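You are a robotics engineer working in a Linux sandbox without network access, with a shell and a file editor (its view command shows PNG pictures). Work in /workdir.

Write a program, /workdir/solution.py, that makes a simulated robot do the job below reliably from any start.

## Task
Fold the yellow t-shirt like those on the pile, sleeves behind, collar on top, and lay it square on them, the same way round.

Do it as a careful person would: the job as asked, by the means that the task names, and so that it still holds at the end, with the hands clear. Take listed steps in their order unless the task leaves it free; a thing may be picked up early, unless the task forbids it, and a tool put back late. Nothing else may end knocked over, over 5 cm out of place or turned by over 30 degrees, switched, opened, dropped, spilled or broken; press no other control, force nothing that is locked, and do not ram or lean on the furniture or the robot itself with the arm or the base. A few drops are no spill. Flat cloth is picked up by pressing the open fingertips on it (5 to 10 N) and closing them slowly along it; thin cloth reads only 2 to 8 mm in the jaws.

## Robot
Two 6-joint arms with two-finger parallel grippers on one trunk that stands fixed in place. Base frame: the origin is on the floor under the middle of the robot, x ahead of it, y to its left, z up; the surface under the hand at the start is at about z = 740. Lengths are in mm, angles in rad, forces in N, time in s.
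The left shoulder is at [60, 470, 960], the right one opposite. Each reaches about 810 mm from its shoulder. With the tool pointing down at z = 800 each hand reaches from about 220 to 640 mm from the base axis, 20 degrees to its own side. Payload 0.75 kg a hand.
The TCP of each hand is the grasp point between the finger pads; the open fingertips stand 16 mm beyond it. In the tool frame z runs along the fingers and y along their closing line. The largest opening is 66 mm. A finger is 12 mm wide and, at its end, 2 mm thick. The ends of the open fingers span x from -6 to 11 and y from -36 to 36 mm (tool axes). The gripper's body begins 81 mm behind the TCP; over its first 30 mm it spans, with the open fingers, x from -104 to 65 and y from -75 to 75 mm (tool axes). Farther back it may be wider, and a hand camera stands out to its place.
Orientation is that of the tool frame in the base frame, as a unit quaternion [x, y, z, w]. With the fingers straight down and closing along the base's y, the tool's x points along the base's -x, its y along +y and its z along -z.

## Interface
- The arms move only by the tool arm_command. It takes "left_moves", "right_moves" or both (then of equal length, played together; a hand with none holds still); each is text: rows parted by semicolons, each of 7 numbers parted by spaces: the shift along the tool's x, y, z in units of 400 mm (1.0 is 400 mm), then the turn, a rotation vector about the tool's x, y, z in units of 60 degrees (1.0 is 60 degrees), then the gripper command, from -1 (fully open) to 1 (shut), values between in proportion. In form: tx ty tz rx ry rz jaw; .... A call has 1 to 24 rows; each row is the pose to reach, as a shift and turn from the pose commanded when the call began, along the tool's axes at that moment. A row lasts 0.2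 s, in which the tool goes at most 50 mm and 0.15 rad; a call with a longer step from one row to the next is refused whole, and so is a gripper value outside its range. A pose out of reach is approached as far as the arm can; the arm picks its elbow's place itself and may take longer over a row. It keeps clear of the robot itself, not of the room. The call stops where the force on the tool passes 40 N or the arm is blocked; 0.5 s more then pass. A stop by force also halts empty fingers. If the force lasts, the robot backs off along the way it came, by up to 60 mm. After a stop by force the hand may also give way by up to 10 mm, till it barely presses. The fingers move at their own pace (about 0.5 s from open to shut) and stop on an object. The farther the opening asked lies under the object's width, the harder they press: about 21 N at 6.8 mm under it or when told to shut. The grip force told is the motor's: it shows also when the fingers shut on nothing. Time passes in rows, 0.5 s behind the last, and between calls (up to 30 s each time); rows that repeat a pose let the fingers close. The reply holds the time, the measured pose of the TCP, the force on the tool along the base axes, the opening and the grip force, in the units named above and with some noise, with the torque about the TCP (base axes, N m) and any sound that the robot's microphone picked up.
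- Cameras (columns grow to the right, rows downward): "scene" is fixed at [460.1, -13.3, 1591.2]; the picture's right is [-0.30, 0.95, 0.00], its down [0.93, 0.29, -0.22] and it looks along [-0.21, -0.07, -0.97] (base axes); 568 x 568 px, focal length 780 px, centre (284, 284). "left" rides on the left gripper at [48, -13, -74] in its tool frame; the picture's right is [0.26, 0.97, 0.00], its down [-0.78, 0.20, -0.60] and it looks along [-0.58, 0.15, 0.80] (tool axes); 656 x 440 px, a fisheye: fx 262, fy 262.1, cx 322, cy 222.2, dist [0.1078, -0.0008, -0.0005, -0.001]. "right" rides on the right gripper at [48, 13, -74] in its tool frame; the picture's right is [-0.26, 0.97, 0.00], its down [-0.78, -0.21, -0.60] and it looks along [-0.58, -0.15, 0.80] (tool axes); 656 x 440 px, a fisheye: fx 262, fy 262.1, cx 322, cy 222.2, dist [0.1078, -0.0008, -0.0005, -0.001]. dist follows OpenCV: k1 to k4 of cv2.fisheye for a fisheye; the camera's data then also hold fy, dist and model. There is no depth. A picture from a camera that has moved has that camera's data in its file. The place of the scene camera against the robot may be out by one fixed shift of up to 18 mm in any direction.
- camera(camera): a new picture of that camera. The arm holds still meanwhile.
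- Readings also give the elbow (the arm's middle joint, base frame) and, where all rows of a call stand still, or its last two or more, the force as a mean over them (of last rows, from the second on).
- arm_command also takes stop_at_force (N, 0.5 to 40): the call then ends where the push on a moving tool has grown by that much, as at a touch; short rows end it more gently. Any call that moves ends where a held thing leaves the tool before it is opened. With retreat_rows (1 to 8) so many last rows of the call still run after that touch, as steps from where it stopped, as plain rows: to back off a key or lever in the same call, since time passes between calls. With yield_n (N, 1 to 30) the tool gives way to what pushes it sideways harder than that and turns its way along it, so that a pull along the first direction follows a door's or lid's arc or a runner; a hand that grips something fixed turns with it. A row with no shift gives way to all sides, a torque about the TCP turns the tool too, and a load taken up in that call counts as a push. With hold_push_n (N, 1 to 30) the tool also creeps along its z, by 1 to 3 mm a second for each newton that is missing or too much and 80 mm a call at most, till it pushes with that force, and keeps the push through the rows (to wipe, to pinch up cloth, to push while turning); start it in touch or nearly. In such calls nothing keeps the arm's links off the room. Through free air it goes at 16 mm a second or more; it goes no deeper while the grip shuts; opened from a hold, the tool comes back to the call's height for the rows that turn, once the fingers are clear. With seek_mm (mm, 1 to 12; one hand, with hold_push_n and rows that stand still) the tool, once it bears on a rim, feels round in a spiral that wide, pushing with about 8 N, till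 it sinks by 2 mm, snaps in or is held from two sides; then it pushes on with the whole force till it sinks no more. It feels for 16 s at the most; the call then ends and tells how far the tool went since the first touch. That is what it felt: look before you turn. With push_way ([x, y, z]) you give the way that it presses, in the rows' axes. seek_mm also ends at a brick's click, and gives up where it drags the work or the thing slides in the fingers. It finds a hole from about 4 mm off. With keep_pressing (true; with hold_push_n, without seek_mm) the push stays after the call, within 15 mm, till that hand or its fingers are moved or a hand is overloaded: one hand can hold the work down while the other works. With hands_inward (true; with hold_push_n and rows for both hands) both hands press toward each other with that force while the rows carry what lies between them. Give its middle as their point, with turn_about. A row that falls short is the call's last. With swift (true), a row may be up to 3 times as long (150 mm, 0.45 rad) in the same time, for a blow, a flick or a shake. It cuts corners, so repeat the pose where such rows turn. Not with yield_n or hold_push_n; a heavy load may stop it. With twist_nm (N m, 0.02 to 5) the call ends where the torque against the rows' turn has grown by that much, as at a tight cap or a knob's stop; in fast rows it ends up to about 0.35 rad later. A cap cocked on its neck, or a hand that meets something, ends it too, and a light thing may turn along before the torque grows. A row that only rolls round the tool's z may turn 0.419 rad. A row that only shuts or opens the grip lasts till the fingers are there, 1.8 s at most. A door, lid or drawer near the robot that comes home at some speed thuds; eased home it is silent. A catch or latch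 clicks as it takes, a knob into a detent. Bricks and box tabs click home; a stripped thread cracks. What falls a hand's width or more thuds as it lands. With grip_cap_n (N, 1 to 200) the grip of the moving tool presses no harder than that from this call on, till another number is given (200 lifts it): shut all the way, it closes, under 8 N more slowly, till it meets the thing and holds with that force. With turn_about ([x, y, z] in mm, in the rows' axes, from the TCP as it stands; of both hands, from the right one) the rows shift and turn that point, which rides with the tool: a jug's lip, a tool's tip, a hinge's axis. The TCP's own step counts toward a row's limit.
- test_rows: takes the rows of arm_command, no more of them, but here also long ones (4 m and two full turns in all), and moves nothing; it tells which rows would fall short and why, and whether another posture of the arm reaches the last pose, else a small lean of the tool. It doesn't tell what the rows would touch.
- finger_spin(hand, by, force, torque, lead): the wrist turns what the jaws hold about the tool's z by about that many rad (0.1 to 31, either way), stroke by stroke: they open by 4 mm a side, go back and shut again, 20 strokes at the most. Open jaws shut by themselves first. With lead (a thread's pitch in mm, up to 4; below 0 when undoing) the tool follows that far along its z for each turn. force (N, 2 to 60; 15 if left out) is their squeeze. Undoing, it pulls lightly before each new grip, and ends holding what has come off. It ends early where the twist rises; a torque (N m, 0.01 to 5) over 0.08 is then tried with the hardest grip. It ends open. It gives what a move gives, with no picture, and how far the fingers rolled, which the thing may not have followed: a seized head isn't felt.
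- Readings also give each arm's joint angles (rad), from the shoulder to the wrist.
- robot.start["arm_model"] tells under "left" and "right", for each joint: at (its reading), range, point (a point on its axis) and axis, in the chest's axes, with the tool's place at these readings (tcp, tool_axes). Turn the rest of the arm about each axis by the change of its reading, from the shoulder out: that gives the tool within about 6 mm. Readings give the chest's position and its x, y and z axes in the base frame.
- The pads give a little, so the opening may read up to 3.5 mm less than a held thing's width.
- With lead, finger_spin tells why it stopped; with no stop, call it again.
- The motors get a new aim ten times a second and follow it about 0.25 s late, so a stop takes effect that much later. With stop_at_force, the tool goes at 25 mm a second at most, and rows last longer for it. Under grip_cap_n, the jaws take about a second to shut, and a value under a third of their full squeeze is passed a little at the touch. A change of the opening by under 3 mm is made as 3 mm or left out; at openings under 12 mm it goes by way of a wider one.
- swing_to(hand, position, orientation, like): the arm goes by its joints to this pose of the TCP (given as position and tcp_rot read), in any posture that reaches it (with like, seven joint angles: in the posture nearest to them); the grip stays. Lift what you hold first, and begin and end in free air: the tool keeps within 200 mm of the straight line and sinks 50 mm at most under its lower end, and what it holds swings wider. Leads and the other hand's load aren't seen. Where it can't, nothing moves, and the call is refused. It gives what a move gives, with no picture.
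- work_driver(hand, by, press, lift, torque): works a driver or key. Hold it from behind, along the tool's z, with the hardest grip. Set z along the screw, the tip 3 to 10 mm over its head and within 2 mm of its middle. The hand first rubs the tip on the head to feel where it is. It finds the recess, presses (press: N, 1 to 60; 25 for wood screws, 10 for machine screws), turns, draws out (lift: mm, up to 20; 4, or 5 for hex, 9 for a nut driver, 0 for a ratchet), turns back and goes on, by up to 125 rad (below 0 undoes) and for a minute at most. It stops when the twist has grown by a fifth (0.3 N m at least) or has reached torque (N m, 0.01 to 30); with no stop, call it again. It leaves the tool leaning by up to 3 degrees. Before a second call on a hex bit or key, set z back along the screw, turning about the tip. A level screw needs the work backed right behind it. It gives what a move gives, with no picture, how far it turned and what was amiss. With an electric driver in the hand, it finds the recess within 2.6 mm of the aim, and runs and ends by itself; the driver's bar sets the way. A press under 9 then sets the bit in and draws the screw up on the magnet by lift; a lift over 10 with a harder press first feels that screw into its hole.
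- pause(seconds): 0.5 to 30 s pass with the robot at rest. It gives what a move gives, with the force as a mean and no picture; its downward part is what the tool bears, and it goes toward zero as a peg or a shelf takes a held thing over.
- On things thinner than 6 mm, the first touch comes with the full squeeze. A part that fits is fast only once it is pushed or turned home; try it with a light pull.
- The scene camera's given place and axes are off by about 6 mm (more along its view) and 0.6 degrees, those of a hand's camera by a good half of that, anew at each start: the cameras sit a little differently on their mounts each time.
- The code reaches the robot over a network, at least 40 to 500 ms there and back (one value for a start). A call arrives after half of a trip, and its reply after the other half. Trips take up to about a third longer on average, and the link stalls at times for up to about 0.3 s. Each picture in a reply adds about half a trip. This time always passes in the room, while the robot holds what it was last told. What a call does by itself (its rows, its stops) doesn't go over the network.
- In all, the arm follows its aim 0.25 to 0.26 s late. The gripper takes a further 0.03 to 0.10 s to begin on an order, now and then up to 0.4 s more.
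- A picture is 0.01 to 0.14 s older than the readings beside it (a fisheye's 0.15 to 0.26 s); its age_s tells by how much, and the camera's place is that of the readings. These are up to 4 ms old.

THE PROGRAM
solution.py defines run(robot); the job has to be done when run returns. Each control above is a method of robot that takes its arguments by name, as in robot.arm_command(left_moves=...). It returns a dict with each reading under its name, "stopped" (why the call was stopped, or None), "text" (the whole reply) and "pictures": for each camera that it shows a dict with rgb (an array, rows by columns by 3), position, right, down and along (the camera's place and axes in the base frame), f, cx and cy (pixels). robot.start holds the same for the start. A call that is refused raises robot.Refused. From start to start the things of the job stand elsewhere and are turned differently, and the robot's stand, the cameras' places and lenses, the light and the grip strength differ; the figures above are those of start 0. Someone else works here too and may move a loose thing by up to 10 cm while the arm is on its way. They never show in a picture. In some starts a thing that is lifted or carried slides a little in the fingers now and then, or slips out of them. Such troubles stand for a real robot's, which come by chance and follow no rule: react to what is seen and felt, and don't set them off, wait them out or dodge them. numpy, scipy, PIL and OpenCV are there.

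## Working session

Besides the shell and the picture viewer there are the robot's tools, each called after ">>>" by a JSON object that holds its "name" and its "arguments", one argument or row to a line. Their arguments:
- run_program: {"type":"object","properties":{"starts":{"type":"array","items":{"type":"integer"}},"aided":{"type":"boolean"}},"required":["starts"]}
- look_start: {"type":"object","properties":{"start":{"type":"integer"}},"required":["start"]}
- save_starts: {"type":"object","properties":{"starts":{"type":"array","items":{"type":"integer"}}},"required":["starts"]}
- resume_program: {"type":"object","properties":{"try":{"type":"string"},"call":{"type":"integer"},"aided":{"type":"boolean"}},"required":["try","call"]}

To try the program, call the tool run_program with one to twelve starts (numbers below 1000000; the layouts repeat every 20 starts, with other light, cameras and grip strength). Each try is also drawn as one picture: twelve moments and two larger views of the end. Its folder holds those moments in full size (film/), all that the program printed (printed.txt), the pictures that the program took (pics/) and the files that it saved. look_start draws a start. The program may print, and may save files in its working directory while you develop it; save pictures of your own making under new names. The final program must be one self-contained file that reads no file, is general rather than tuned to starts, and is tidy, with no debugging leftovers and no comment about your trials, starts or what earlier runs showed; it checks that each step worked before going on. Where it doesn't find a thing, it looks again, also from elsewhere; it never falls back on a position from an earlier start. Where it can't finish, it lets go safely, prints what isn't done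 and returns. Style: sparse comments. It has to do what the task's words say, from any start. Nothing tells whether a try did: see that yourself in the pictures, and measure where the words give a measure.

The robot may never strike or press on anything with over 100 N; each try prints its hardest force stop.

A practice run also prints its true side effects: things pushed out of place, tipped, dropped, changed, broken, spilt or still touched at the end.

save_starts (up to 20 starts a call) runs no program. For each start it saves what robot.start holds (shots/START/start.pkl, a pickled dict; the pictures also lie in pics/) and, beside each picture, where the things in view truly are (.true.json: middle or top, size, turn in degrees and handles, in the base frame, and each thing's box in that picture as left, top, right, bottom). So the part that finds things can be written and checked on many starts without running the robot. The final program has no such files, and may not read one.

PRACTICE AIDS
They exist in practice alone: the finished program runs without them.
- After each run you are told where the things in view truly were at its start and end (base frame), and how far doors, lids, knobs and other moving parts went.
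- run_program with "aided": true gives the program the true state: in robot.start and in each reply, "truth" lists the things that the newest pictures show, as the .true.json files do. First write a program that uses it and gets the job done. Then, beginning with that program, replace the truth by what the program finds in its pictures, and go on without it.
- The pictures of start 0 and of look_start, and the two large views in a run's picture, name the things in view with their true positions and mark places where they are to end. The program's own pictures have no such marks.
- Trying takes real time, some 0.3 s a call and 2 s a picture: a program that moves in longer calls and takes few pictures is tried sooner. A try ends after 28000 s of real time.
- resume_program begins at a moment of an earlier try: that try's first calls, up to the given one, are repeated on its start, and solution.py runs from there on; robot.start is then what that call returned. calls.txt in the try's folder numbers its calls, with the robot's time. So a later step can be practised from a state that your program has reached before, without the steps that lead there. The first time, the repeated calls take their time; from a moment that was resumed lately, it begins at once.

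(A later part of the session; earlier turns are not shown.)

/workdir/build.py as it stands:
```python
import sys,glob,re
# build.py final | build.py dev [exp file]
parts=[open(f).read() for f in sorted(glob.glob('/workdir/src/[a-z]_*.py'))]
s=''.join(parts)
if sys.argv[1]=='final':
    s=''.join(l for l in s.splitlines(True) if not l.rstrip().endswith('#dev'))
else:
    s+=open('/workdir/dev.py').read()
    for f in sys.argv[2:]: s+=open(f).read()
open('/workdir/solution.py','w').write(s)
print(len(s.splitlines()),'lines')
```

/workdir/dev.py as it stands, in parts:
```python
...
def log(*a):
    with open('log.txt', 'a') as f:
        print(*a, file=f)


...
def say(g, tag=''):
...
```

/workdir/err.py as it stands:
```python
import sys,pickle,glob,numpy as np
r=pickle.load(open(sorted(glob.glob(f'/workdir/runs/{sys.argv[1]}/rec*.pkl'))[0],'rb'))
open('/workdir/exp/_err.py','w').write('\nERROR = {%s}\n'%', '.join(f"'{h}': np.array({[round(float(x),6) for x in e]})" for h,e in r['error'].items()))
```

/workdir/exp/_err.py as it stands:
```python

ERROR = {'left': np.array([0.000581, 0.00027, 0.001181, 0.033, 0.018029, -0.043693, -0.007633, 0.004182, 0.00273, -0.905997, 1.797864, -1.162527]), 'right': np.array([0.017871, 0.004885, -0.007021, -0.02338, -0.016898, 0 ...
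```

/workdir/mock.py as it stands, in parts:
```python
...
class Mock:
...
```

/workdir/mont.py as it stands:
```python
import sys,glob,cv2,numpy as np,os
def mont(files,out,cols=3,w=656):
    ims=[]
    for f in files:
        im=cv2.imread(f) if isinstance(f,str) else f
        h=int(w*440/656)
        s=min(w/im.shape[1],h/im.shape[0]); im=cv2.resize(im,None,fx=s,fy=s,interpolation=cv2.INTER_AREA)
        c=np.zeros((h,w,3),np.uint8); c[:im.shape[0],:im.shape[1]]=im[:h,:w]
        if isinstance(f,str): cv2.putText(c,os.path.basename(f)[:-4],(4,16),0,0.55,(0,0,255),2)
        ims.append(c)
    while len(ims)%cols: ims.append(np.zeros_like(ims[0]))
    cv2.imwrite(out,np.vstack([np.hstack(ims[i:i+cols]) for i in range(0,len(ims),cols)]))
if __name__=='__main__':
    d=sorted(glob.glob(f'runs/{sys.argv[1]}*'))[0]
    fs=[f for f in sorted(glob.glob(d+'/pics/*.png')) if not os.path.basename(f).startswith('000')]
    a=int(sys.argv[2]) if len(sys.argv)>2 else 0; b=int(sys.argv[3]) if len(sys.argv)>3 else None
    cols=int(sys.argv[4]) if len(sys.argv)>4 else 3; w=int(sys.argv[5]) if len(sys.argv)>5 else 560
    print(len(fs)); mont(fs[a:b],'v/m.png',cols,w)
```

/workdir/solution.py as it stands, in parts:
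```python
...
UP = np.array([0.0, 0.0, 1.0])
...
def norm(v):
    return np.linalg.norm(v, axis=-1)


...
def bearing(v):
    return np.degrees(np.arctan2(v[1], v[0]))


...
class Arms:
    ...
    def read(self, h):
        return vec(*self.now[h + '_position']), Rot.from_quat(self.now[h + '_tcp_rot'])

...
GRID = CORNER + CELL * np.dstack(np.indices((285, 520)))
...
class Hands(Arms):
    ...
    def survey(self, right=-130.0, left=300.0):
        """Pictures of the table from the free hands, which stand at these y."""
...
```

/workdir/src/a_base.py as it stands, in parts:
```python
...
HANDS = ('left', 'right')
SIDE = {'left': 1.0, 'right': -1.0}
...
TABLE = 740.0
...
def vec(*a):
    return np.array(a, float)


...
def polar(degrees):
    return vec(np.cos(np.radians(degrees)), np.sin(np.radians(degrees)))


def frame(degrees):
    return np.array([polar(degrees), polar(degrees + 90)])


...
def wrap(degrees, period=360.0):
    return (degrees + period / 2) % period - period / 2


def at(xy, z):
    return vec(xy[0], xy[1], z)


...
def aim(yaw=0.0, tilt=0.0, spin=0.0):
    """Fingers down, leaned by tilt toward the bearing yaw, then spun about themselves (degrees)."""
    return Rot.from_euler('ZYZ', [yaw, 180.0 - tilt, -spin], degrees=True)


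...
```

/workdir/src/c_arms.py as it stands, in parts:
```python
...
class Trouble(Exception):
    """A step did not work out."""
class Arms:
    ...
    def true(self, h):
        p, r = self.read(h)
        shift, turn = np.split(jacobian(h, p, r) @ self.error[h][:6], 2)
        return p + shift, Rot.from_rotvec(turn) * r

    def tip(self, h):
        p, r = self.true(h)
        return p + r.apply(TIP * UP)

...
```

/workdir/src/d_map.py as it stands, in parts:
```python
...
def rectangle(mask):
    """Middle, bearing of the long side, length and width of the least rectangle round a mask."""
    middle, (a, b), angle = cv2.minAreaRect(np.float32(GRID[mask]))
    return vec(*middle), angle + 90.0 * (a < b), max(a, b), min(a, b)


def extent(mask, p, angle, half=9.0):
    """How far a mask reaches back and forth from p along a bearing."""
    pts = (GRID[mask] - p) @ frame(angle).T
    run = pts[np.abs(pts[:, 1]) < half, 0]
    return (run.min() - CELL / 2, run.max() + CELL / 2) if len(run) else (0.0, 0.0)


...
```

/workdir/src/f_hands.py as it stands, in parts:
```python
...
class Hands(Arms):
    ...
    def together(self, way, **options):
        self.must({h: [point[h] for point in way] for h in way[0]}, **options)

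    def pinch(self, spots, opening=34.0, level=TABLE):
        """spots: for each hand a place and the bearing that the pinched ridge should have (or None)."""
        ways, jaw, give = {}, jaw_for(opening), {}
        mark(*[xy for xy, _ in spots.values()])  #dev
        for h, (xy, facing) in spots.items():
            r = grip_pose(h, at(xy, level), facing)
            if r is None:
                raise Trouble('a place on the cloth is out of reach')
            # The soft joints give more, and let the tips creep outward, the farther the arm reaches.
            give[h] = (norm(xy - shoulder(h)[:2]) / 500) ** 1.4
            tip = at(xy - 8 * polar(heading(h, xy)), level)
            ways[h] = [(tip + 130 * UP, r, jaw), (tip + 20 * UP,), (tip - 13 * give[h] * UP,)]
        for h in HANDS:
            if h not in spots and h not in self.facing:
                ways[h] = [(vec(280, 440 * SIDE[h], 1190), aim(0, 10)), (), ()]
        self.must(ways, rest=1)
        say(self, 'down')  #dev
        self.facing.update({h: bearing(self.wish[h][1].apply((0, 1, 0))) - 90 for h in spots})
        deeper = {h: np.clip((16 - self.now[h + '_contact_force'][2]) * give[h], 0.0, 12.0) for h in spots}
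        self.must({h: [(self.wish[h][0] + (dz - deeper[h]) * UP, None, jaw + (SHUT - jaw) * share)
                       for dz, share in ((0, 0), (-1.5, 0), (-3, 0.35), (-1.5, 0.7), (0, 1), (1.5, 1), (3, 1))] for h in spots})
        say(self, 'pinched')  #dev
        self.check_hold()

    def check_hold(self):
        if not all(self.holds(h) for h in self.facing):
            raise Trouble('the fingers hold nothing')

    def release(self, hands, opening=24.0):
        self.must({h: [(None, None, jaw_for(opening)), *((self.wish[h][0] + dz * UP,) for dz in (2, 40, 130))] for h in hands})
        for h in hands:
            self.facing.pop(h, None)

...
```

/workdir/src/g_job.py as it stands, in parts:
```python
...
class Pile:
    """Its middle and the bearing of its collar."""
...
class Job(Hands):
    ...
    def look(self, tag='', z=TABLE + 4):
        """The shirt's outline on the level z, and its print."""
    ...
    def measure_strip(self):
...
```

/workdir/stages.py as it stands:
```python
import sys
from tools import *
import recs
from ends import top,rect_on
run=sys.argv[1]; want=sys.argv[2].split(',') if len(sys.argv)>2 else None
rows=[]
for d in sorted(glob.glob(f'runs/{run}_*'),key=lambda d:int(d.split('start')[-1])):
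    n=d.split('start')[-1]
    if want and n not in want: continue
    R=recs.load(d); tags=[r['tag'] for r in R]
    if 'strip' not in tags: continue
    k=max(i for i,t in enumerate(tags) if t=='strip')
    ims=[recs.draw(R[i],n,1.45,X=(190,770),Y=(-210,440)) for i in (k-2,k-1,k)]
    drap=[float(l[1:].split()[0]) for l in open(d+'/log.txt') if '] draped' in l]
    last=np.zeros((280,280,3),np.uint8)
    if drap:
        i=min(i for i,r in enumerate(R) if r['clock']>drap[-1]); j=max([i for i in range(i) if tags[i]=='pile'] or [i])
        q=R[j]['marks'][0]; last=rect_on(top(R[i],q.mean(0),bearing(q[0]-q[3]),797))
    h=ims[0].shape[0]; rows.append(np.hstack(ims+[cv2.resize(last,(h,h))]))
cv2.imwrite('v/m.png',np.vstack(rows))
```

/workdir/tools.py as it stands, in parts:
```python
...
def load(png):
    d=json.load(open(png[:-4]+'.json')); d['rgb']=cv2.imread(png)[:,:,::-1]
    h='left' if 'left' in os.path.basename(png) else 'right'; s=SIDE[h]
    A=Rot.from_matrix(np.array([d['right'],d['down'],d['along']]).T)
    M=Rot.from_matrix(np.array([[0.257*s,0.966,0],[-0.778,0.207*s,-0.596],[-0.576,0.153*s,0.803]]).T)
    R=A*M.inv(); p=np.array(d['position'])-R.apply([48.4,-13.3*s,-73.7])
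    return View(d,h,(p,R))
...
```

```bash
cd /workdir && python stages.py 026 10,12,13,17,18 && ls runs/026_start10 runs/026_start10/film
```

```text
runs/026_start10:
calls.txt
film
film.png
log.txt
pics
printed.txt
rec000.pkl
rec001.pkl
rec002.pkl
rec003.pkl
rec004.pkl
rec005.pkl
rec006.pkl
rec007.pkl
rec008.pkl
rec009.pkl
solution.py

runs/026_start10/film:
00_0s.png
01_18s.png
02_39s.png
03_63s.png
04_82s.png
05_100s.png
06_120s.png
07_149s.png
08_177s.png
09_216s.png
10_257s.png
11_279s.png
```

View /workdir/v/m.png

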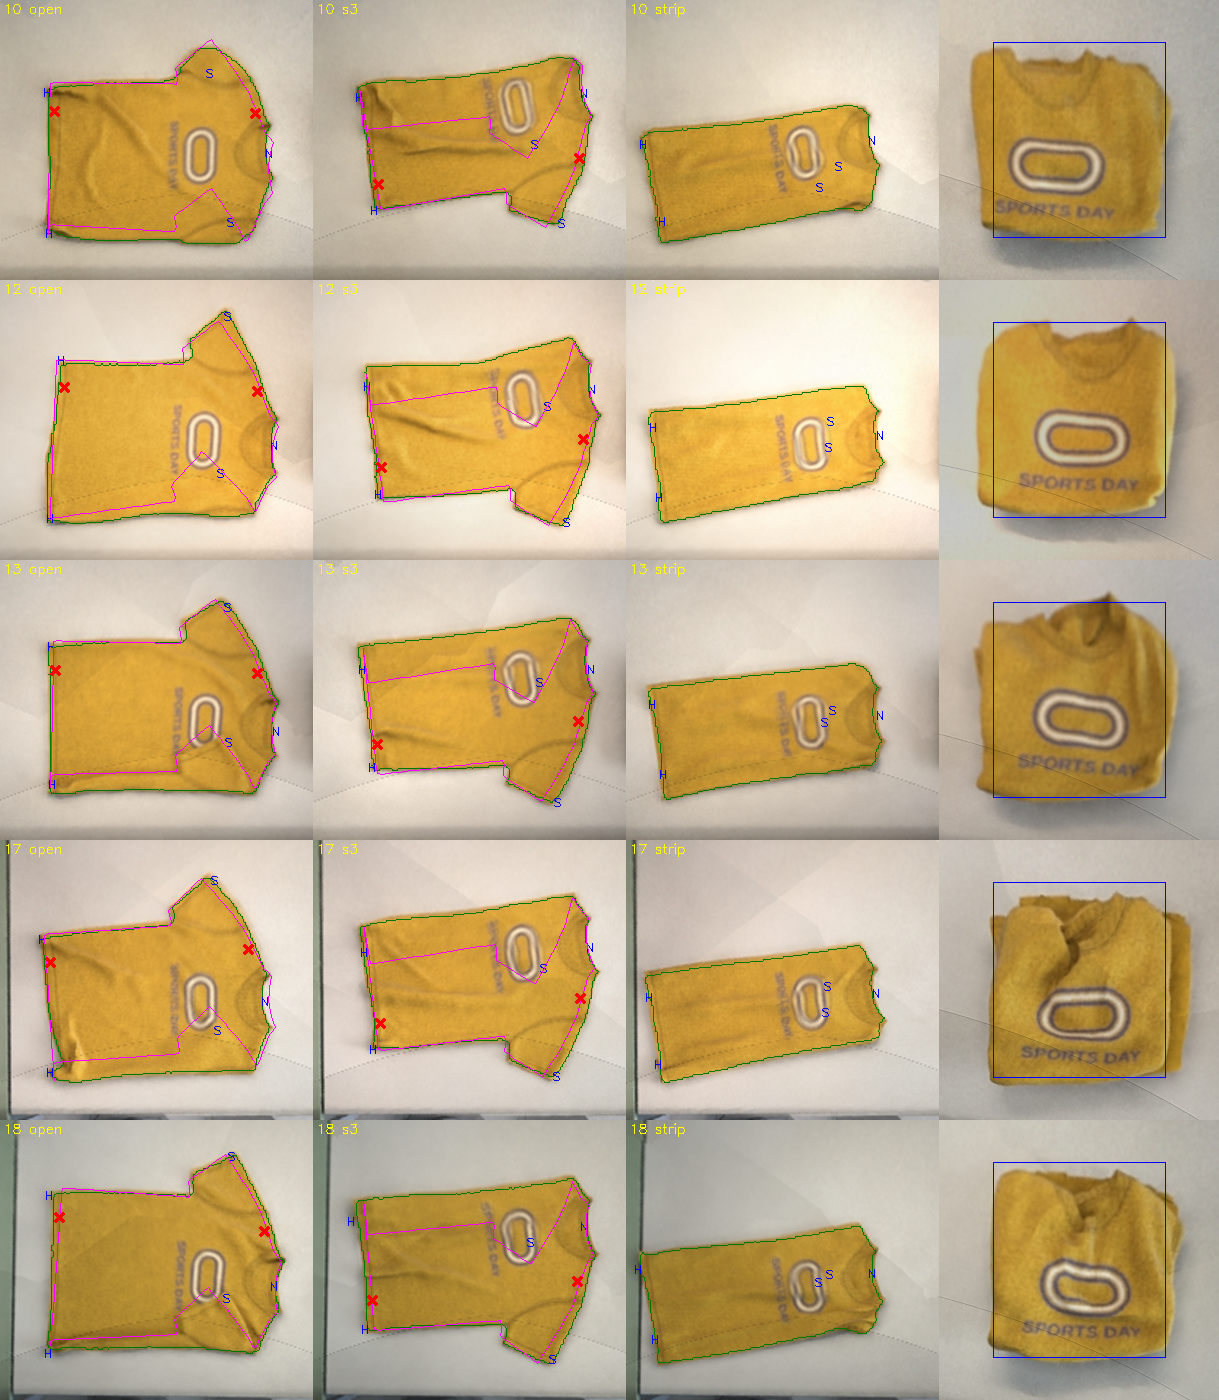

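```bash
cd /workdir && for s in 4 12 17 18 13 8; do echo "== $s"; grep -n -A12 "   strip" runs/026_start$s/log.txt | tail -n 3 >/dev/null; awk '/   strip/{f=1} f' runs/026_start$s/log.txt | grep -v "^     own.*XXX" | awk '/strip|down|pinched|hang|draped/{p=2} p>0{print; p--}' | cut -c1-260 | tail -n 10; done
```

```text
== 4
   strip [416. 150.] -81 475 [236. 225. 214. 207. 203.]
[263.8 1442s] pile [ 421. -227.] 4 expected [ 400. -221.] 8 | l [ 272  297 1233] d[ 2 -3 -2] F[ 4 -5  9] w0.0 | r [ 270 -251 1231] d[ 0  0 -4] F[-1 -1 -6] w0.0
[268.6 1449s] down | l [482 154 745] d[ 5 -5 19] F[-5  4 16] w53.8 | r [346 133 747] d[ 4  7 26] F[ -5 -14  15] w54.1
     own [[476, 395, 742], [316, 358, 749], [479, 15, 745], [441, 31, 741]] neck [432, -82, 742] open 0.56 top 767.0
[270.6 1465s] pinched | l [484 153 745] d[ 7 -6 16] F[-2  1 14] w7.6 | r [348 134 747] d[ 6  9 24] F[ 2  3 12] w7.8
     own [[493, 373, 742], [325, 346, 747], [472, 32, 745], [436, 49, 741]] neck [423, -64, 742] open 0.52 top 774.0
[278.0 1523s] hang [[540.0, -139.0, 1041.0], [551.0, -292.0, 1041.0]] | l [ 538 -142 1038] d[-1 -3 -2] F[-6  4  0] w4.4 | r [ 549 -288 1044] d[-2  4  3] F[-19   1  -7] w7.0
     own [[536, -181, 812], [543, -299, 806], [522, -219, 890], [513, -199, 909]] neck [559, -226, 840] open 0.09 top 1059.0
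[281.1 1545s] draped [[314.0, -155.0, 801.0], [325.0, -308.0, 801.0]] | l [ 317 -155  803] d[4 1 2] F[-6 14  1] w4.2 | r [ 326 -304  800] d[ 2  4 -1] F[10  1 -3] w7.2
     own [[511, -182, 789], [517, -306, 786], [462, -223, 793], [436, -203, 790]] neck [517, -235, 789] open 0.27 top 823.0
== 12
   strip [410. 145.] -82 476 [230. 219. 215. 212. 209.]
[256.3 1186s] pile [ 406. -229.] 4 expected [ 400. -224.] 8 | l [ 270  298 1234] d[ 0 -3 -1] F[ 4 -4  9] w0.0 | r [ 268 -253 1229] d[-2  2 -6] F[ 1  0 -5] w0.0
[262.4 1195s] down | l [484 157 743] d[ 5 -5 17] F[ 0  0 16] w53.9 | r [348 139 748] d[ 7  7 28] F[ -4 -13  15] w53.9
     own [[464, 381, 742], [318, 370, 744], [473, 16, 745], [419, 19, 743]] neck [442, -85, 742] open 0.56 top 765.0
[264.7 1221s] pinched | l [485 156 743] d[ 6 -6 14] F[-6  4 12] w5.6 | r [350 141 748] d[ 9 10 26] F[ 1  0 14] w8.1
     own [[482, 363, 742], [322, 364, 745], [465, 35, 745], [411, 41, 743]] neck [429, -65, 742] open 0.51 top 769.0
[273.1 1306s] hang [[525.0, -141.0, 1041.0], [536.0, -292.0, 1041.0]] | l [ 523 -143 1034] d[-2 -2 -5] F[-6  5  0] w4.3 | r [ 534 -289 1044] d[-2  3  3] F[-17   1  -6] w6.8
     own [[517, -152, 813], [516, -304, 802], [533, -254, 869], [521, -186, 884]] neck [528, -243, 828] open 0.1 top 1056.0
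[276.2 1348s] draped [[299.0, -157.0, 801.0], [310.0, -309.0, 801.0]] | l [ 304 -157  798] d[ 4 -1 -2] F[-5 10  2] w4.0 | r [ 310 -304  802] d[0 4 1] F[ 8  1 -3] w7.1
     own [[488, -129, 792], [516, -321, 798], [478, -264, 788], [456, -179, 796]] neck [519, -232, 788] open 0.3 top 820.0
== 17
   strip [420. 151.] -79 476 [227. 218. 206. 201. 201.]
[263.6 1363s] pile [ 400. -224.] 8 expected [ 400. -224.] 8 | l [ 269  298 1235] d[-1 -2  0] F[ 5 -5 10] w0.0 | r [ 270 -251 1229] d[ 0  3 -6] F[ 0  0 -4] w0.0
[268.9 1371s] down | l [481 160 741] d[ 3 -4 15] F[-2  1 12] w54.2 | r [356 133 745] d[ 6  6 25] F[ -5 -13  15] w53.8
     own [[442, 389, 742], [301, 372, 742], [462, 22, 745], [409, 27, 746]] neck [445, -79, 742] open 0.56 top 766.0
[271.3 1396s] pinched | l [484 157 741] d[ 6 -7 16] F[-3  2 13] w5.9 | r [357 135 746] d[ 7  8 23] F[ 2  4 11] w5.1
     own [[466, 365, 742], [309, 358, 742], [452, 42, 745], [400, 50, 746]] neck [431, -58, 742] open 0.51 top 770.0
[278.8 1480s] hang [[513.0, -133.0, 1041.0], [534.0, -277.0, 1041.0]] | l [ 509 -134 1039] d[-4 -2 -1] F[-6  4 -1] w4.7 | r [ 529 -269 1044] d[-4  7  2] F[-17   2  -6] w4.7
     own [[532, -152, 816], [532, -272, 798], [503, -213, 917], [478, -206, 907]] neck [500, -218, 852] open 0.09 top 1062.0
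[281.7 1506s] draped [[289.0, -164.0, 801.0], [309.0, -308.0, 801.0]] | l [ 291 -165  805] d[ 2 -1  4] F[-5 11  1] w4.7 | r [ 309 -305  801] d[0 3 0] F[ 6  2 -1] w4.7
     own [[470, -112, 742], [503, -294, 789], [415, -230, 801], [416, -220, 788]] neck [467, -212, 806] open 0.25 top 830.0
== 18
   strip [409. 155.] -82 488 [231. 229. 219. 212. 216.]
[220.8 1099s] pile [ 414. -245.] 7 expected [ 400. -221.] 8 | l [ 271  300 1234] d[ 0  0 -1] F[ 5 -5  9] w0.0 | r [ 270 -250 1226] d[-1  2 -8] F[ 0  0 -4] w0.0
[239.1 1127s] down | l [480 162 743] d[ 4 -3 17] F[ 2 -1 16] w53.8 | r [342 145 752] d[ 7 10 32] F[ -5 -14  20] w54.1
     own [[460, 413, 743], [313, 378, 749], [446, 16, 746], [429, 41, 745]] neck [443, -70, 742] open 0.57 top 770.0
[241.2 1150s] pinched | l [483 159 743] d[ 6 -5 14] F[-2  1 11] w8.6 | r [344 146 752] d[ 8 11 29] F[ 3  7 15] w6.0
     own [[483, 388, 743], [321, 369, 747], [440, 36, 747], [424, 61, 745]] neck [433, -49, 742] open 0.52 top 777.0
[246.6 1209s] hang [[512.0, -123.0, 1041.0], [534.0, -277.0, 1041.0]] | l [ 511 -123 1043] d[-1  0  3] F[-2  1  1] w4.7 | r [ 532 -275 1042] d[-2  2  1] F[-18   0  -6] w5.5
     own [[529, -129, 830], [525, -252, 806], [545, -229, 886], [493, -174, 933]] neck [516, -199, 848] open 0.11 top 1072.0
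[249.4 1244s] draped [[288.0, -155.0, 801.0], [309.0, -309.0, 801.0]] | l [ 291 -156  806] d[ 3 -1  5] F[-7 16  1] w4.7 | r [ 312 -307  799] d[ 3  1 -2] F[10  1  0] w5.7
     own [[477, -110, 799], [519, -266, 790], [464, -251, 792], [403, -192, 793]] neck [481, -195, 795] open 0.26 top 834.0
== 13
   strip [421. 142.] -82 471 [233. 225. 222. 220. 217.]
[254.3 1197s] pile [ 401. -221.] 7 expected [ 400. -218.] 8 | l [ 271  297 1233] d[ 1 -3 -2] F[ 4 -6  9] w0.0 | r [ 268 -248 1233] d[-3  0 -2] F[-1 -3 -6] w0.0
[260.3 1211s] down | l [496 160 743] d[ 6 -4 17] F[-3  3 17] w54.3 | r [350 138 746] d[ 6  8 26] F[ -4 -11  14] w53.7
     own [[469, 383, 742], [324, 361, 742], [454, 11, 747], [430, 26, 746]] neck [442, -87, 742] open 0.58 top 768.0
[262.5 1238s] pinched | l [499 158 743] d[ 9 -5 15] F[-4  3 12] w5.4 | r [355 138 746] d[10  8 25] F[ 1 -3 13] w5.7
     own [[490, 359, 742], [335, 353, 742], [449, 29, 747], [425, 45, 746]] neck [433, -67, 742] open 0.54 top 768.0
[268.1 1300s] hang [[515.0, -121.0, 1041.0], [534.0, -281.0, 1041.0]] | l [ 513 -122 1041] d[-1 -1  1] F[ 1 -1  2] w4.3 | r [ 531 -278 1043] d[-3  3  2] F[-8  1 -2] w3.0
     own [[527, -114, 835], [481, -295, 801], [518, -279, 870], [523, -183, 914]] neck [539, -189, 833] open 0.13 top 1064.0
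[271.2 1332s] draped [[290.0, -148.0, 801.0], [309.0, -308.0, 801.0]] | l [ 295 -148  803] d[6 0 2] F[-1  8  2] w4.3 | r [ 309 -305  802] d[0 3 1] F[ 7  1 -2] w3.0
     own [[461, -81, 753], [478, -284, 783], [462, -295, 800], [424, -203, 807]] neck [508, -202, 805] open 0.29 top 833.0
== 8
   strip [417. 143.] -81 478 [227. 220. 214. 211. 206.]
[312.9 1653s] pile [ 457. -225.] 4 expected [ 443. -224.] 8 | l [ 271  298 1233] d[ 1 -2 -2] F[ 4 -3  6] w0.0 | r [ 270 -253 1230] d[ 0  1 -5] F[ 0 -1 -5] w0.0
[332.6 1677s] down | l [489 156 747] d[ 7 -4 22] F[-2  1 22] w54.4 | r [347 131 746] d[ 3  4 25] F[ -5 -12  15] w54.0
     own [[445, 386, 742], [327, 357, 742], [453, 5, 748], [429, 32, 741]] neck [441, -86, 742] open 0.57 top 768.0
[335.4 1697s] pinched | l [492 156 747] d[10 -4 19] F[ 0  0 15] w3.2 | r [351 136 746] d[ 6  9 24] F[ 4 12 12] w4.0
     own [[460, 370, 742], [336, 347, 742], [445, 23, 747], [424, 49, 741]] neck [424, -65, 742] open 0.51 top 771.0
[342.1 1736s] hang [[501.0, -133.0, 1041.0], [521.0, -290.0, 1041.0]] | l [ 500 -132 1036] d[-1  0 -3] F[-12  13  -3] w3.2 | r [ 518 -286 1040] d[-3  3 -1] F[-17   0  -6] w4.0
     own [[454, -130, 799], [509, -273, 807], [524, -240, 881], [508, -160, 840]] neck [516, -214, 820] open 0.12 top 1058.0
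[345.2 1754s] draped [[276.0, -162.0, 801.0], [296.0, -319.0, 801.0]] | l [ 279 -161  805] d[3 0 4] F[-1  3  2] w3.2 | r [ 296 -316  801] d[1 3 0] F[ 8  1 -2] w4.0
     own [[447, -112, 769], [483, -261, 785], [443, -255, 801], [461, -134, 796]] neck [491, -205, 783] open 0.3 top 823.0
```

```bash
cd /workdir && cat runs/026_start12/printed.txt | cut -c1-600 | head -30; python - <<'E'
import pickle,glob
r=pickle.load(open(sorted(glob.glob('runs/026_start12/rec*.pkl'))[-2],'rb'))
for t in r['truth']: print(t)
E
tail -n 25 runs/026_start12/calls.txt | cut -c1-160
```

```text
{'name': 'yellow t-shirt', 'centre': [403.0, -224.0, 793.0], 'corners': [[298.0, -112.0, 791.0], [308.0, -332.0, 800.0], [505.0, -344.0, 783.0], [499.0, -108.0, 783.0]], 'top_z': 816.0, 'own_corners': [[489.0, -129.0, 791.0], [516.0, -321.0, 797.0], [479.0, -264.0, 788.0], [456.0, -179.0, 796.0]], 'lies_open': 0.31, 'neck': [520.0, -232.0, 789.0]}
123 254.0 s camera
124 256.3 s arm_command
125 256.7 s camera
126 257.4 s camera
127 262.4 s arm_command
128 264.7 s arm_command
129 270.5 s arm_command
130 273.1 s arm_command
131 276.2 s arm_command
132 279.4 s arm_command
133 284.0 s arm_command
134 284.5 s camera
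135 285.1 s camera
136 287.3 s arm_command
137 287.7 s camera
138 288.4 s camera
139 289.2 s camera
140 292.6 s arm_command
141 296.0 s arm_command
142 298.3 s arm_command
143 298.7 s camera
144 299.3 s camera
145 301.5 s arm_command
146 301.9 s camera
147 302.6 s camera
```

```bash
cd /workdir
grep -n "look\|pile\|tucked\|strip" runs/026_start17/log.txt | cut -c1-110 | tail -n 14; awk '$2>235 && $2<270' runs/026_start17/calls.txt; head -3 runs/026_start17/log.txt | cut -c1-200; python - <<'E'
import pickle,glob
s=pickle.load(open(glob.glob('/workdir/shots/*/start.pkl')[0],'rb'))
for j in s['arm_model']['right']['joints'] if 'joints' in s['arm_model']['right'] else s['arm_model']['right']: print(j)
E
cat exp/c3.py | head -40; cat ends.py | head -30; cat show.py; cat tools.py
```

```text
10:[66.1 239s] look 1 trail area 75 | l [420 438 943] d[ 0 -2  3] F[1 0 3] w7.0 | r [ 270 -125 1226] d[ 0  6 -
16:[90.7 397s] look 2 trail area 88 | l [420 438 942] d[ 0 -2  2] F[ 0 -1  2] w3.1 | r [ 270 -125 1226] d[ 0  
19:[101.3 441s] look 3 open area 43 | l [ 270  298 1234] d[ 0 -1  0] F[ 4 -5  7] w0.0 | r [ 270 -125 1226] d[ 
26:[123.9 603s] look 4 trail area 63 | l [420 439 942] d[ 0 -1  3] F[ 1 -1  2] w7.0 | r [ 270 -124 1226] d[ 0 
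32:[148.5 780s] look 5 trail area 74 | l [420 438 943] d[ 0 -2  3] F[ 2 -1  2] w2.7 | r [ 269 -127 1228] d[-1 
43:[173.5 945s] look 6 open area 97 | l [ 269  300 1234] d[-1  0  0] F[ 4 -3  6] w0.0 | r [ 270 -124 1223] d[ 
52:[200.0 1109s] look 7 open area 143 | l [ 270  299 1235] d[ 0 -1  0] F[ 4 -5  9] w0.0 | r [ 270 -126 1227] d
62:[224.6 1228s] look 8 s3 area 133 | l [ 270  299 1235] d[ 0 -1  0] F[ 5 -5  9] w0.0 | r [ 270 -125 1224] d[ 
71:[238.7 1310s] tucked | l [274 350 749] d[ 1 -1 -1] F[ 7 -3 -4] w2.7 | r [349 -63 743] d[ 3 -3 -7] F[ 8 10  
73:[247.0 1339s] look 9 strip area 96 | l [ 270  299 1235] d[ 0 -1  0] F[ 5 -5  9] w0.0 | r [ 270 -125 1224] d
75:   strip [420. 151.] -79 476 [227. 218. 206. 201. 201.]
76:[263.6 1363s] pile [ 400. -224.] 8 expected [ 400. -224.] 8 | l [ 269  298 1235] d[-1 -2  0] F[ 5 -5 10] w0
86:[291.0 1535s] pile [ 390. -240.] 6 expected [ 400. -224.] 8 | l [ 270  299 1235] d[ 0 -1  0] F[ 4 -5  9] w0
88:[306.9 1583s] pile [ 387. -500.] -23 expected [ 394. -517.] -19 | l [ 269  299 1235] d[-1 -1  0] F[ 3 -3  8
126 238.7 s arm_command
127 240.7 s arm_command
128 244.5 s arm_command
129 244.7 s camera
130 245.1 s camera
131 247.0 s arm_command
132 247.2 s camera
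133 247.6 s camera
134 252.9 s arm_command
135 257.6 s arm_command
136 261.0 s arm_command
137 261.2 s camera
138 261.6 s camera
139 263.6 s arm_command
140 263.8 s camera
141 264.2 s camera
142 268.9 s arm_command
edges [ 209.  897.  412. -722.] [0.02 0.07] 78
pile [ 394. -517.] -19
[42.7 80s] look 0 open area 29 | l [ 270  299 1236] d[ 0 -1  1] F[ 4 -4  9] w0.0 | r [ 269 -125 1224] d[ -1   5 -11] F[ 0  0 -5] w0.0
at
range
point
axis
slides
tcp
tool_axes


def setup(robot):
    g = Hands(robot)
    g.error = ERROR
    g.hidden = np.array([at(c, z) for c in box(vec(463, -340), 0, 135, 122) for z in (740, 785)])
    g.wish = {h: (g.tip(h), g.true(h)[1]) for h in HANDS}
    return g


def read_shirt(g, tag):
    mask = g.look(tag)
    lie, wrong = fit_lie(mask)
    mark(lie.place(OUTLINE))
    g.mask = mask
    log('   lie', lie.numbers.round(), round(wrong, 3))
    far = 1 if lie.place(vec(107, 230))[0] > lie.place(vec(-107, 230))[0] else -1
    return lie, Field(mask, CORNER, CELL), far


def pair_on(lie, field, owns):
    found = sorted((locate(lie, field, own) for own in owns), key=lambda f: -f[0][1])
    log('   pair', [(f[0].round(), round(f[2], 1)) for f in found])
    ridge = bearing(found[0][0] - found[1][0])
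    return {h: (f[0], ridge) for h, f in zip(HANDS, found)}


def tuck(g, spots, inward):
    def pose(back, up):
        return {h: (at(xy + back * inward, TABLE + up),) for h, (xy, _) in spots.items()}
    way = [pose(5, 45), pose(35, 110), pose(95, 170), pose(165, 190), pose(170, 175), pose(30, 32), pose(-10, 16), pose(-100, 12)]
    g.must({h: [w[h] for w in way] for h in HANDS}, step=35)
    say(g, 'tucked')
    g.release(HANDS)


def rect(mask):
    (cx, cy), (a, b), angle = cv2.minAreaRect(np.float32(GRID[mask]))
    return vec(cx, cy), a, b, angle

import sys
from tools import *
import recs
# ends.py RUN: strip, pile before, pile with shirt (magnified top views), for each start
def top(r,c,ang,z,half=175,s=1.25,which=None):
    V=views_of(r); n=int(2*half/s)
    a,b=np.meshgrid(np.linspace(half,-half,n),np.linspace(half,-half,n),indexing='ij')
    P=c+np.dstack([a,b])@frame(ang); acc=np.zeros((n,n,3),np.float32); W=np.zeros((n,n),np.float32)
    for v in V:
        px=np.float32(v.pixel(np.dstack([P,np.full((n,n),z)])))
        w=cv2.remap(np.float32(v.clear),px,None,cv2.INTER_LINEAR)/(1+(norm(P-v.at[:2])/200)**10)
        acc+=cv2.remap(v.rgb,px,None,cv2.INTER_CUBIC)*w[...,None]; W+=w
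    im=acc/(W[...,None]+1e-12); im=np.uint8(np.clip(im*200/np.percentile(im[...,0],90),0,255))[:,:,::-1].copy()
    return im
def rect_on(im,half=175,s=1.25,col=(255,0,0)):
    cv2.rectangle(im,(int((half-107.5)/s),int((half-122)/s)),(int((half+107.5)/s),int((half+122)/s)),col,1); return im
if __name__=='__main__':
    ims=[]
    for d in sorted(glob.glob(f'runs/{sys.argv[1]}_*'),key=lambda d:int(d.split('start')[-1])):
        R=recs.load(d); tags=[r['tag'] for r in R]
        loaded=[i for i,r in enumerate(R) if r['tag']=='pile' and r.get('loaded', i>0 and 'strip' in tags[:i] and r['clock']-R[i-1]['clock']>17)]
        if not loaded: continue
        i=loaded[0]; j=max(k for k in range(i) if tags[k]=='pile') if 'pile' in tags[:i] else i
        q=R[j]['marks'][0]; c=q.mean(0); ang=bearing(q[0]-q[3])
        im=rect_on(top(R[i],c,ang,797)); cv2.putText(im,d.split('start')[-1],(3,15),0,0.5,(255,255,0),1); ims.append(im)
    recs.sheet(ims,5)
import sys
from recs import *
# show.py RUN_startN [x0 x1 y0 y1]: all records and scene pictures of one try
d='runs/'+sys.argv[1]; a=[int(v) for v in sys.argv[2:6]] or [200,720,-280,420]
ims=[draw(r,'',2.2,X=a[:2],Y=a[2:]) for r in load(d)]
h,w=ims[0].shape[:2]
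for f in sorted(glob.glob(d+'/pics/*scene.png')):
    im=np.zeros_like(ims[0]); m=min(h,w); im[:m,:m]=cv2.resize(cv2.imread(f),(m,m),interpolation=cv2.INTER_AREA); ims.append(im)
sheet(ims,3)
import json,glob,cv2,numpy as np,pickle,os,sys
np.set_printoptions(linewidth=200,suppress=True,legacy='1.25')
def log(*a): pass
for _f in sorted(glob.glob('/workdir/src/[a-y]_*.py')): exec(compile(open(_f).read(),_f,'exec'))
from mont import mont
def ortho(v,z=741,x=(100,900),y=(-800,700),s=2.0,grid=True):
    X,Y=np.meshgrid(np.arange(x[1],x[0],-s),np.arange(y[1],y[0],-s),indexing='ij')
    px=v.pixel(np.stack([X,Y,np.full_like(X,z)],-1)).astype(np.float32)
    im=cv2.remap(v.rgb,px[...,0],px[...,1],cv2.INTER_LINEAR)[:,:,::-1].copy()
    if grid:
        for a in range(int(np.ceil(x[0]/100))*100,int(x[1]),100):
            for b in range(int(np.ceil(y[0]/100))*100,int(y[1]),100):
                cv2.circle(im,(int((y[1]-b)/s),int((x[1]-a)/s)),2 if b==0 or a==400 else 1,(0,0,255),-1)
    return im
def load(png):
    d=json.load(open(png[:-4]+'.json')); d['rgb']=cv2.imread(png)[:,:,::-1]
    h='left' if 'left' in os.path.basename(png) else 'right'; s=SIDE[h]
    A=Rot.from_matrix(np.array([d['right'],d['down'],d['along']]).T)
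    M=Rot.from_matrix(np.array([[0.257*s,0.966,0],[-0.778,0.207*s,-0.596],[-0.576,0.153*s,0.803]]).T)
    R=A*M.inv(); p=np.array(d['position'])-R.apply([48.4,-13.3*s,-73.7])
    return View(d,h,(p,R))
def views_of(r):
    out=[]
    for d in r['views']:
        v=View.__new__(View); v.__dict__.update(d)
        v.cloth=yellow(v.rgb); v.clear=clear_of_fingers(v)
        red=cv2.GaussianBlur(v.rgb[...,0],(0,0),1.0)
        dark=ndimage.binary_opening((red<0.3*np.percentile(red[v.clear],85))&~v.cloth,iterations=2)
        v.shown=np.uint8(v.clear&~ndimage.binary_dilation(dark,iterations=3)); out.append(v)
    return out
```

```bash
cd /workdir && python - <<'E'
import pickle,glob,numpy as np
s=pickle.load(open(glob.glob('/workdir/shots/*/start.pkl')[0],'rb'))
print(s['arm_model']['right']['range'], s['arm_model']['left']['range'])
E
cat dry.py | head -70; grep -n "ODD" runs/026_start5/log.txt | head -5 | cut -c1-330; grep -n -B6 -m1 "ODD" runs/026_start5/log.txt | cut -c1-200
```

```text
[[-3.05433, 3.05433], [-1.81514, 1.22173], [0.0, 0.0], [0.03491, 3.10669], [-3.05433, 3.05433], [-1.8326, 2.19911], [-3.05433, 3.05433]] [[-3.05433, 3.05433], [-1.81514, 1.22173], [0.0, 0.0], [0.03491, 3.10669], [-3.05433, 3.05433], [-1.8326, 2.19911], [-3.05433, 3.05433]]
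import mock,glob,os,sys,pickle,numpy as np,cv2
os.makedirs('/tmp/mock',exist_ok=True); os.chdir('/tmp/mock'); os.system('rm -f log.txt rec*')
ns={}; exec(compile(open('/workdir/solution.py').read(),'solution.py','exec'),ns); globals().update({k:v for k,v in ns.items() if k[0]!='_'})
ns['calibrate']=lambda v:({h:np.zeros(12) for h in ('left','right')},np.array([212.,847,610,-618]),np.zeros(3))
ns['record']=lambda *a,**k:None
ns['Arms'].view=lambda s,h:None
rec=lambda d,i:pickle.load(open(f'/workdir/runs/{d}/rec{i:03d}.pkl','rb'))['mask']
def rect(c,a,l,w): return (np.abs((GRID-c)@frame(a).T)<(l/2,w/2)).all(-1)
def lie_mask(a,b,pa,pb,up):
    # fold through own points a,b lying at table points pa,pb (cloth to the left of pa->pb)
    best=None
    for sl in (bearing(b-a),):
        off=-((a-MIDDLE)@polar(sl+90)); l=Lie(sl,off,bearing(pb-pa),0,0); l=Lie(sl,off,bearing(pb-pa),*(pa-l.place(a)))
    m=l.distance(GRID)<0
    return m,(m&(norm(GRID-l.place(vec(0,325)))<45))&up
Z=np.zeros(GRID.shape[:2],bool)
pile=Pile(vec(*map(float,sys.argv[1:3])),float(sys.argv[3]))
seq=[(rec('009_start4',0),Z),(rect(vec(430,330),90,400,130),Z),(rect(vec(430,230),90,500,130),Z),
 lie_mask(vec(154,412),vec(-171,0),vec(650,-140),vec(650,-140)+525*polar(98),False),
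 lie_mask(vec(157,14),vec(150,398),vec(282,314),vec(282,-70),False),
 lie_mask(vec(157,14),vec(150,398),vec(282,314),vec(282,-70),True),
 lie_mask(vec(108,416),vec(116,15),vec(635,-90),vec(635,-90)+401*polar(98),True),
 (rect(vec(420,150),100,462,212),Z)]
state={'pile':pile}
def from_above_(views,z,hidden=None):
    if hidden is None:
        p=state['pile']; m=rect(p.middle,p.angle,228,210); return m,m&(norm(GRID-p.middle+40*polar(p.angle))<50)
    return seq.pop(0) if len(seq)>1 else seq[0]
ns['from_above']=from_above_
pw=ns['push_way']
def push_way_(p,goal):
    w,e=pw(p,goal); f=lambda r:bearing(r.apply((0,1,0)))
    t=wrap(f(w[-3][1])-f(w[2][1])); state['pile']=Pile(w[-3][0][:2]+(p.middle-w[2][0][:2])@frame(t),p.angle+t)
    log('push',w[2][0].round(),w[-3][0].round(),'z',w[2][1].apply(UP).round(2),'turn',round(t)); return w,e
ns['push_way']=push_way_
od=ns['Arms'].order
def order(s,h,tip,r):
    p,q=od(s,h,tip,r); d=norm(p+q.apply(16*UP)-tip)
    if d>6: log('   SHORT',h,tip.round(),round(d))
    return p,q
ns['Arms'].order=order
m=mock.Mock(13); ns['run'](m); print(m.t,m.n)
24:   ODD stopped in row 4 (left hand): the force on the tool passed its limit at 40 N (the readings are from after the stop); the commanded pose is now the measured one {'stops so far': '1, the hardest at 40 N', 'stopped in row 4 (left hand)': 'the force on the tool passed its limit at 40 N (the readings are from after the stop
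26:   ODD None {'stops so far': '1, the hardest at 40 N'}
27:   ODD None {'stops so far': '1, the hardest at 40 N'}
28:   ODD None {'stops so far': '1, the hardest at 40 N'}
32:   ODD None {'stops so far': '1, the hardest at 40 N'}
18-TROUBLE a place on the cloth is out of reach
19-[96.6 489s] look 3 open area 43 | l [ 272  299 1234] d[ 2 -1 -1] F[ 4 -4  6] w0.0 | r [ 268 -130 1231] d[-2  0 -4] F[-2 -4 -8] w0.0
20-     own [[371, 260, 758], [454, 123, 792], [423, 144, 754], [445, 82, 741]] neck [401, 61, 742] open 0.25 top 827.0
21-   lie [ 90.   1.  88. 551. 186.] misfit 0.987 up False collar 88
22-[101.7 500s] down | l [347 290 739] d[ 4 -5  7] F[ 1  0 10] w49.9 | r [ 281 -443 1189] d[ 1 -4 -1] F[5 2 6] w0.0
23-     own [[371, 261, 756], [454, 123, 792], [423, 144, 754], [445, 82, 741]] neck [401, 61, 742] open 0.25 top 827.0
24:   ODD stopped in row 4 (left hand): the force on the tool passed its limit at 40 N (the readings are from after the stop); the commanded pose is now the measured one {'stops so far': '1, the harde
```

```bash
cd /workdir && python err.py 026_start17 && cat > exp/c4.py <<'E'


def setup(robot, pile=(394, -517, -19), edges=(209, 897, 412, -722)):
    g = Job(robot)
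    g.error, g.edges = ERROR, vec(*edges)
    g.pile = g.home = Pile(vec(*pile[:2]), pile[2])
    g.wish = {h: (g.tip(h), g.true(h)[1]) for h in HANDS}
    return g


def half_tuck(self, mask, collar, back=238, inset=36, opening=44.0, path=((5, 45), (40, 115), (110, 180), (190, 218), (200, 205), (30, 32), (-5, 14))):
    middle, across = rectangle(mask)[0], collar + 90
    fold = middle + (extent(mask, middle, collar, 25.0)[1] - back) * polar(collar)
    near, far = extent(mask, fold, across)
    self.pinch({'right': (fold + (near + inset) * polar(across), across), 'left': (fold + (far - inset) * polar(across), across)}, opening)
    start = {h: self.tip(h)[:2] + 6 * SIDE[h] * polar(across) for h in HANDS}
    self.together([{h: (at(start[h] + ahead * polar(collar), TABLE + up),) for h in HANDS} for ahead, up in path], step=40)
    say(self, 'halved')
    self.check_hold()
    self.release(HANDS)


def measure_packet(self, collar):
    mask, printed = self.look('packet', TABLE + 14)
    middle, angle, _, _ = rectangle(mask)
    collar = collar + wrap(angle - collar, 90.0)
    back, front = extent(mask, middle, collar, 70.0)
    fold = middle + back * polar(collar)
    log('   packet', middle.round(), round(collar), 'length', round(front - back), [np.round(extent(mask, fold + s * polar(collar), collar + 90)).tolist() for s in (25, 70, 120, 170, 195)])
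    return mask, fold, collar


def carry(self, mask, fold, collar, to, angle, level, ahead=185, inset=30, opening=44.0, ridge=0):
    across = collar + 90
    line = fold + ahead * polar(collar)
    near, far = extent(mask, line - 15 * polar(collar), across)
    self.pinch({'right': (line + (near + inset) * polar(across), collar + ridge), 'left': (line + (far - inset) * polar(across), collar + ridge)}, opening)
    own = {h: (self.tip(h)[:2] - fold) @ frame(collar).T + (0, 6 * SIDE[h]) for h in HANDS}
    turn = wrap(angle - collar)
    r = {h: aim(self.facing[h] + turn) for h in HANDS}

    def over(origin, bearing_, share, up, turned):
        return {h: (at(origin + (own[h] * (share, 1)) @ frame(bearing_), up), r[h] if turned else None) for h in HANDS}

    self.together([over(fold, collar, 0.9, TABLE + 70, 0), over(fold, collar, 0.5, TABLE + 170, 0), over(fold, collar, 0.3, level + 225, 0), over(to, angle, 0.05, level + 225, 1)], rest=2)
    say(self, 'hang')
    self.check_hold()
    self.together([over(to, angle, 0.1, level + 180, 1), over(to, angle, 0.6, level + 125, 1), over(to, angle, 0.95, level + 45, 1), over(to, angle, 1.03, level + 16, 1)], step=35, rest=1)
    say(self, 'laid')
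    self.release(HANDS, 30.0)
E
cat > exp/r27.py <<'E'


def run(robot):
    g = setup(robot)
    mask, collar = g.measure_strip()
    half_tuck(g, mask, collar)
    mask, fold, collar = measure_packet(g, collar)
    carry(g, mask, fold, collar, vec(290, 40), 0, TABLE)
    measure_packet(g, 0)
E
python build.py dev exp/_err.py exp/c4.py exp/r27.py && cat mock.py | head -60
```

```text
1149 lines
import pickle,sys,numpy as np,runpy,os,copy,json
from scipy.spatial.transform import Rotation as Rot
class Refused(Exception): pass
class Mock:
    Refused=Refused
    def __init__(s,n=12):
        s.start=pickle.load(open(f'/workdir/shots/{n}/start.pkl','rb'))
        s.start['truth']=json.load(open(f'/workdir/shots/{n}/pics/000_scene.true.json'))['things']
        s.st=dict(s.start); s.t=0; s.n=0
    def arm_command(s,**k):
        s.st=dict(s.st); s.n+=1
        for h in ('left','right'):
            if h+'_moves' not in k: continue
            rows=np.array([[float(x) for x in r.split()] for r in k[h+'_moves'].split(';')])
            assert len(rows)<=24 and rows.shape[1]==7 and abs(rows[:,6]).max()<=1
            P=np.vstack([np.zeros(3),rows[:,:3]*400]); R=Rot.from_rotvec(np.vstack([np.zeros(3),rows[:,3:6]*np.pi/3]))
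            m=3 if k.get('swift') else 1
            assert np.linalg.norm(np.diff(P,axis=0),axis=1).max()<=50*m and (R[:-1].inv()*R[1:]).magnitude().max()<=0.15*m,'step'
            r0=Rot.from_quat(s.st[h+'_tcp_rot'])
            s.st[h+'_position']=list(np.array(s.st[h+'_position'])+r0.apply(P[-1])); s.st[h+'_tcp_rot']=list((r0*R[-1]).as_quat())
            s.st[h+'_grip_width']=max(4.0,33*(1-rows[-1,6]))
        s.t+=len(rows)*0.2+0.6; s.st['clock']=s.t
        return s.st
    def camera(s,camera): return {"pictures":s.start["pictures"],"truth":s.start["truth"]}
    def pause(s,seconds): s.t+=seconds; return s.st
if __name__=='__main__':
    os.makedirs('/tmp/mock',exist_ok=True); os.chdir('/tmp/mock')
    if os.path.exists('log.txt'): os.remove('log.txt')
    m=Mock(int(sys.argv[1]) if len(sys.argv)>1 else 12); runpy.run_path('/workdir/solution.py')['run'](m); print('ok',m.t,m.n)
```

```bash
cd /workdir && cat > dry2.py <<'E'
import mock,os,sys,numpy as np
os.makedirs('/tmp/mock',exist_ok=True); os.chdir('/tmp/mock'); os.system('rm -f log.txt rec*')
ns={}; exec(compile(open('/workdir/solution.py').read(),'solution.py','exec'),ns); globals().update({k:v for k,v in ns.items() if k[0]!='_'})
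ns['record']=lambda *a,**k:None
ns['Arms'].view=lambda s,h:None
def rect(c,a,l,w): return (np.abs((GRID-c)@frame(a).T)<(l/2,w/2)).all(-1)
seq=[rect(vec(420,151),101,472,208),rect(vec(443,35),101,238,208),rect(vec(410,40),0,238,208)]
def look(s,tag='',z=0):
    s.survey(); m=seq.pop(0) if len(seq)>1 else seq[0]; return m,m&False
ns['Job'].look=look
od=ns['Arms'].order
def order(s,h,tip,r):
    p,q=od(s,h,tip,r); d=norm(p+q.apply(16*UP)-tip)
    if d>14: log('   SHORT',h,tip.round(),round(d))
    return p,q
ns['Arms'].order=order
sy=ns['say']
def say(g,tag=''):
    sy(g,tag); log('      ',{h:(g.wish[h][1].apply(UP).round(2),g.read(h)[1].apply(UP).round(2),round(bearing(g.read(h)[1].apply((0,1,0)))-90)) for h in HANDS})
ns['say']=say
m=mock.Mock(13); ns['run'](m); print(m.t,m.n)
E
python dry2.py; grep -v own /tmp/mock/log.txt | cut -c1-200
```

```text
43.4 16
   strip [420. 151.] -79 472 [210. 210. 211. 211. 211.]
       {'left': (array([ 0.,  0., -1.]), array([-0.02, -0.01, -1.  ]), 13), 'right': (array([ 0.46,  0.29, -0.84]), array([ 0.47,  0.29, -0.83]), 29)}
[9.2 0s] pinched | l [482 170 717] d[0 0 0] F[0 0 0] w4.0 | r [348 131 711] d[0 0 0] F[-1  0  0] w4.0
       {'left': (array([ 0.,  0., -1.]), array([-0.02, -0.01, -1.  ]), 13), 'right': (array([ 0.46,  0.29, -0.84]), array([ 0.47,  0.29, -0.83]), 29)}
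[13.6 0s] halved | l [486 176 754] d[0 0 0] F[0 0 0] w4.0 | r [342 135 754] d[0 0 0] F[-1  0  0] w4.0
       {'left': (array([ 0.,  0., -1.]), array([-0.02, -0.01, -1.  ]), 13), 'right': (array([ 0.46,  0.29, -0.84]), array([ 0.47,  0.29, -0.83]), 29)}
   packet [443.  35.] -79 length 241 [[-105.0, 105.0], [-105.0, 105.0], [-105.0, 105.0], [-105.0, 105.0], [-105.0, 105.0]]
       {'left': (array([ 0.1 , -0.53, -0.84]), array([ 0.09, -0.55, -0.83]), -78), 'right': (array([-0.,  0., -1.]), array([ 0.01, -0.01, -1.  ]), -263)}
[26.0 0s] pinched | l [524  -8 711] d[0 0 0] F[0 0 0] w4.0 | r [377 -49 717] d[0 0 0] F[-1  0  0] w4.0
       {'left': (array([ 0.1 , -0.53, -0.84]), array([ 0.09, -0.55, -0.83]), -78), 'right': (array([-0.,  0., -1.]), array([ 0.01, -0.01, -1.  ]), -263)}
[31.0 0s] hang | l [299 117 965] d[0 0 0] F[0 0 0] w4.0 | r [300 -47 965] d[0 0 0] F[-1  0  0] w4.0
       {'left': (array([ 0.,  0., -1.]), array([-0.02, -0.01, -1.  ]), 2), 'right': (array([-0., -0., -1.]), array([ 0.01, -0.01, -1.  ]), -184)}
[33.8 1s] laid | l [474 117 756] d[0 0 0] F[0 0 0] w4.0 | r [486 -47 756] d[0 0 0] F[-1  0  0] w4.0
       {'left': (array([ 0.,  0., -1.]), array([-0.02, -0.01, -1.  ]), 2), 'right': (array([-0., -0., -1.]), array([ 0.05,  0.02, -1.  ]), -184)}
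   packet [411.  39.] 0 length 237 [[-104.0, 104.0], [-104.0, 104.0], [-104.0, 104.0], [-104.0, 104.0], [-104.0, 104.0]]
```

```bash
cd /workdir && python - <<'E'
s=open('src/f_hands.py').read()
s=s.replace("def pinch(self, spots, opening=34.0, level=TABLE):","def pinch(self, spots, opening=34.0, level=TABLE, exact=False):")
s=s.replace("""                raise Trouble('a place on the cloth is out of reach')
""","""                raise Trouble('a place on the cloth is out of reach')
            if exact and r.apply((0, 1, 0))[:2] @ polar(facing + 90) < 0:
                r = r * Rot.from_rotvec(np.pi * UP)
""")
open('src/f_hands.py','w').write(s)
s=open('exp/c4.py').read()
s=s.replace("collar + ridge)}, opening)","collar + ridge)}, opening, exact=True)")
open('exp/c4.py','w').write(s)
E
python build.py dev exp/_err.py exp/c4.py exp/r27.py; python dry2.py; grep -v own /tmp/mock/log.txt | cut -c1-200 | tail -n 8
```

```text
1151 lines
39.2 15
       {'left': (array([ 0.1 , -0.53, -0.84]), array([ 0.09, -0.55, -0.83]), -78), 'right': (array([-0.,  0., -1.]), array([ 0.01, -0.01, -1.  ]), -83)}
[25.6 0s] pinched | l [524  -8 711] d[0 0 0] F[0 0 0] w4.0 | r [377 -49 717] d[0 0 0] F[-1  0  0] w4.0
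       {'left': (array([ 0.1 , -0.53, -0.84]), array([ 0.09, -0.55, -0.83]), -78), 'right': (array([-0.,  0., -1.]), array([ 0.01, -0.01, -1.  ]), -83)}
[30.6 0s] hang | l [299 117 965] d[0 0 0] F[0 0 0] w4.0 | r [300 -47 965] d[0 0 0] F[-1  0  0] w4.0
       {'left': (array([ 0.,  0., -1.]), array([-0.02, -0.01, -1.  ]), 2), 'right': (array([ 0.,  0., -1.]), array([ 0.01, -0.01, -1.  ]), -4)}
[33.4 1s] laid | l [474 117 756] d[0 0 0] F[0 0 0] w4.0 | r [486 -47 756] d[0 0 0] F[-1  0  0] w4.0
       {'left': (array([ 0.,  0., -1.]), array([-0.02, -0.01, -1.  ]), 2), 'right': (array([ 0.,  0., -1.]), array([ 0.05,  0.02, -1.  ]), -4)}
   packet [411.  39.] 0 length 237 [[-104.0, 104.0], [-104.0, 104.0], [-104.0, 104.0], [-104.0, 104.0], [-104.0, 104.0]]
```

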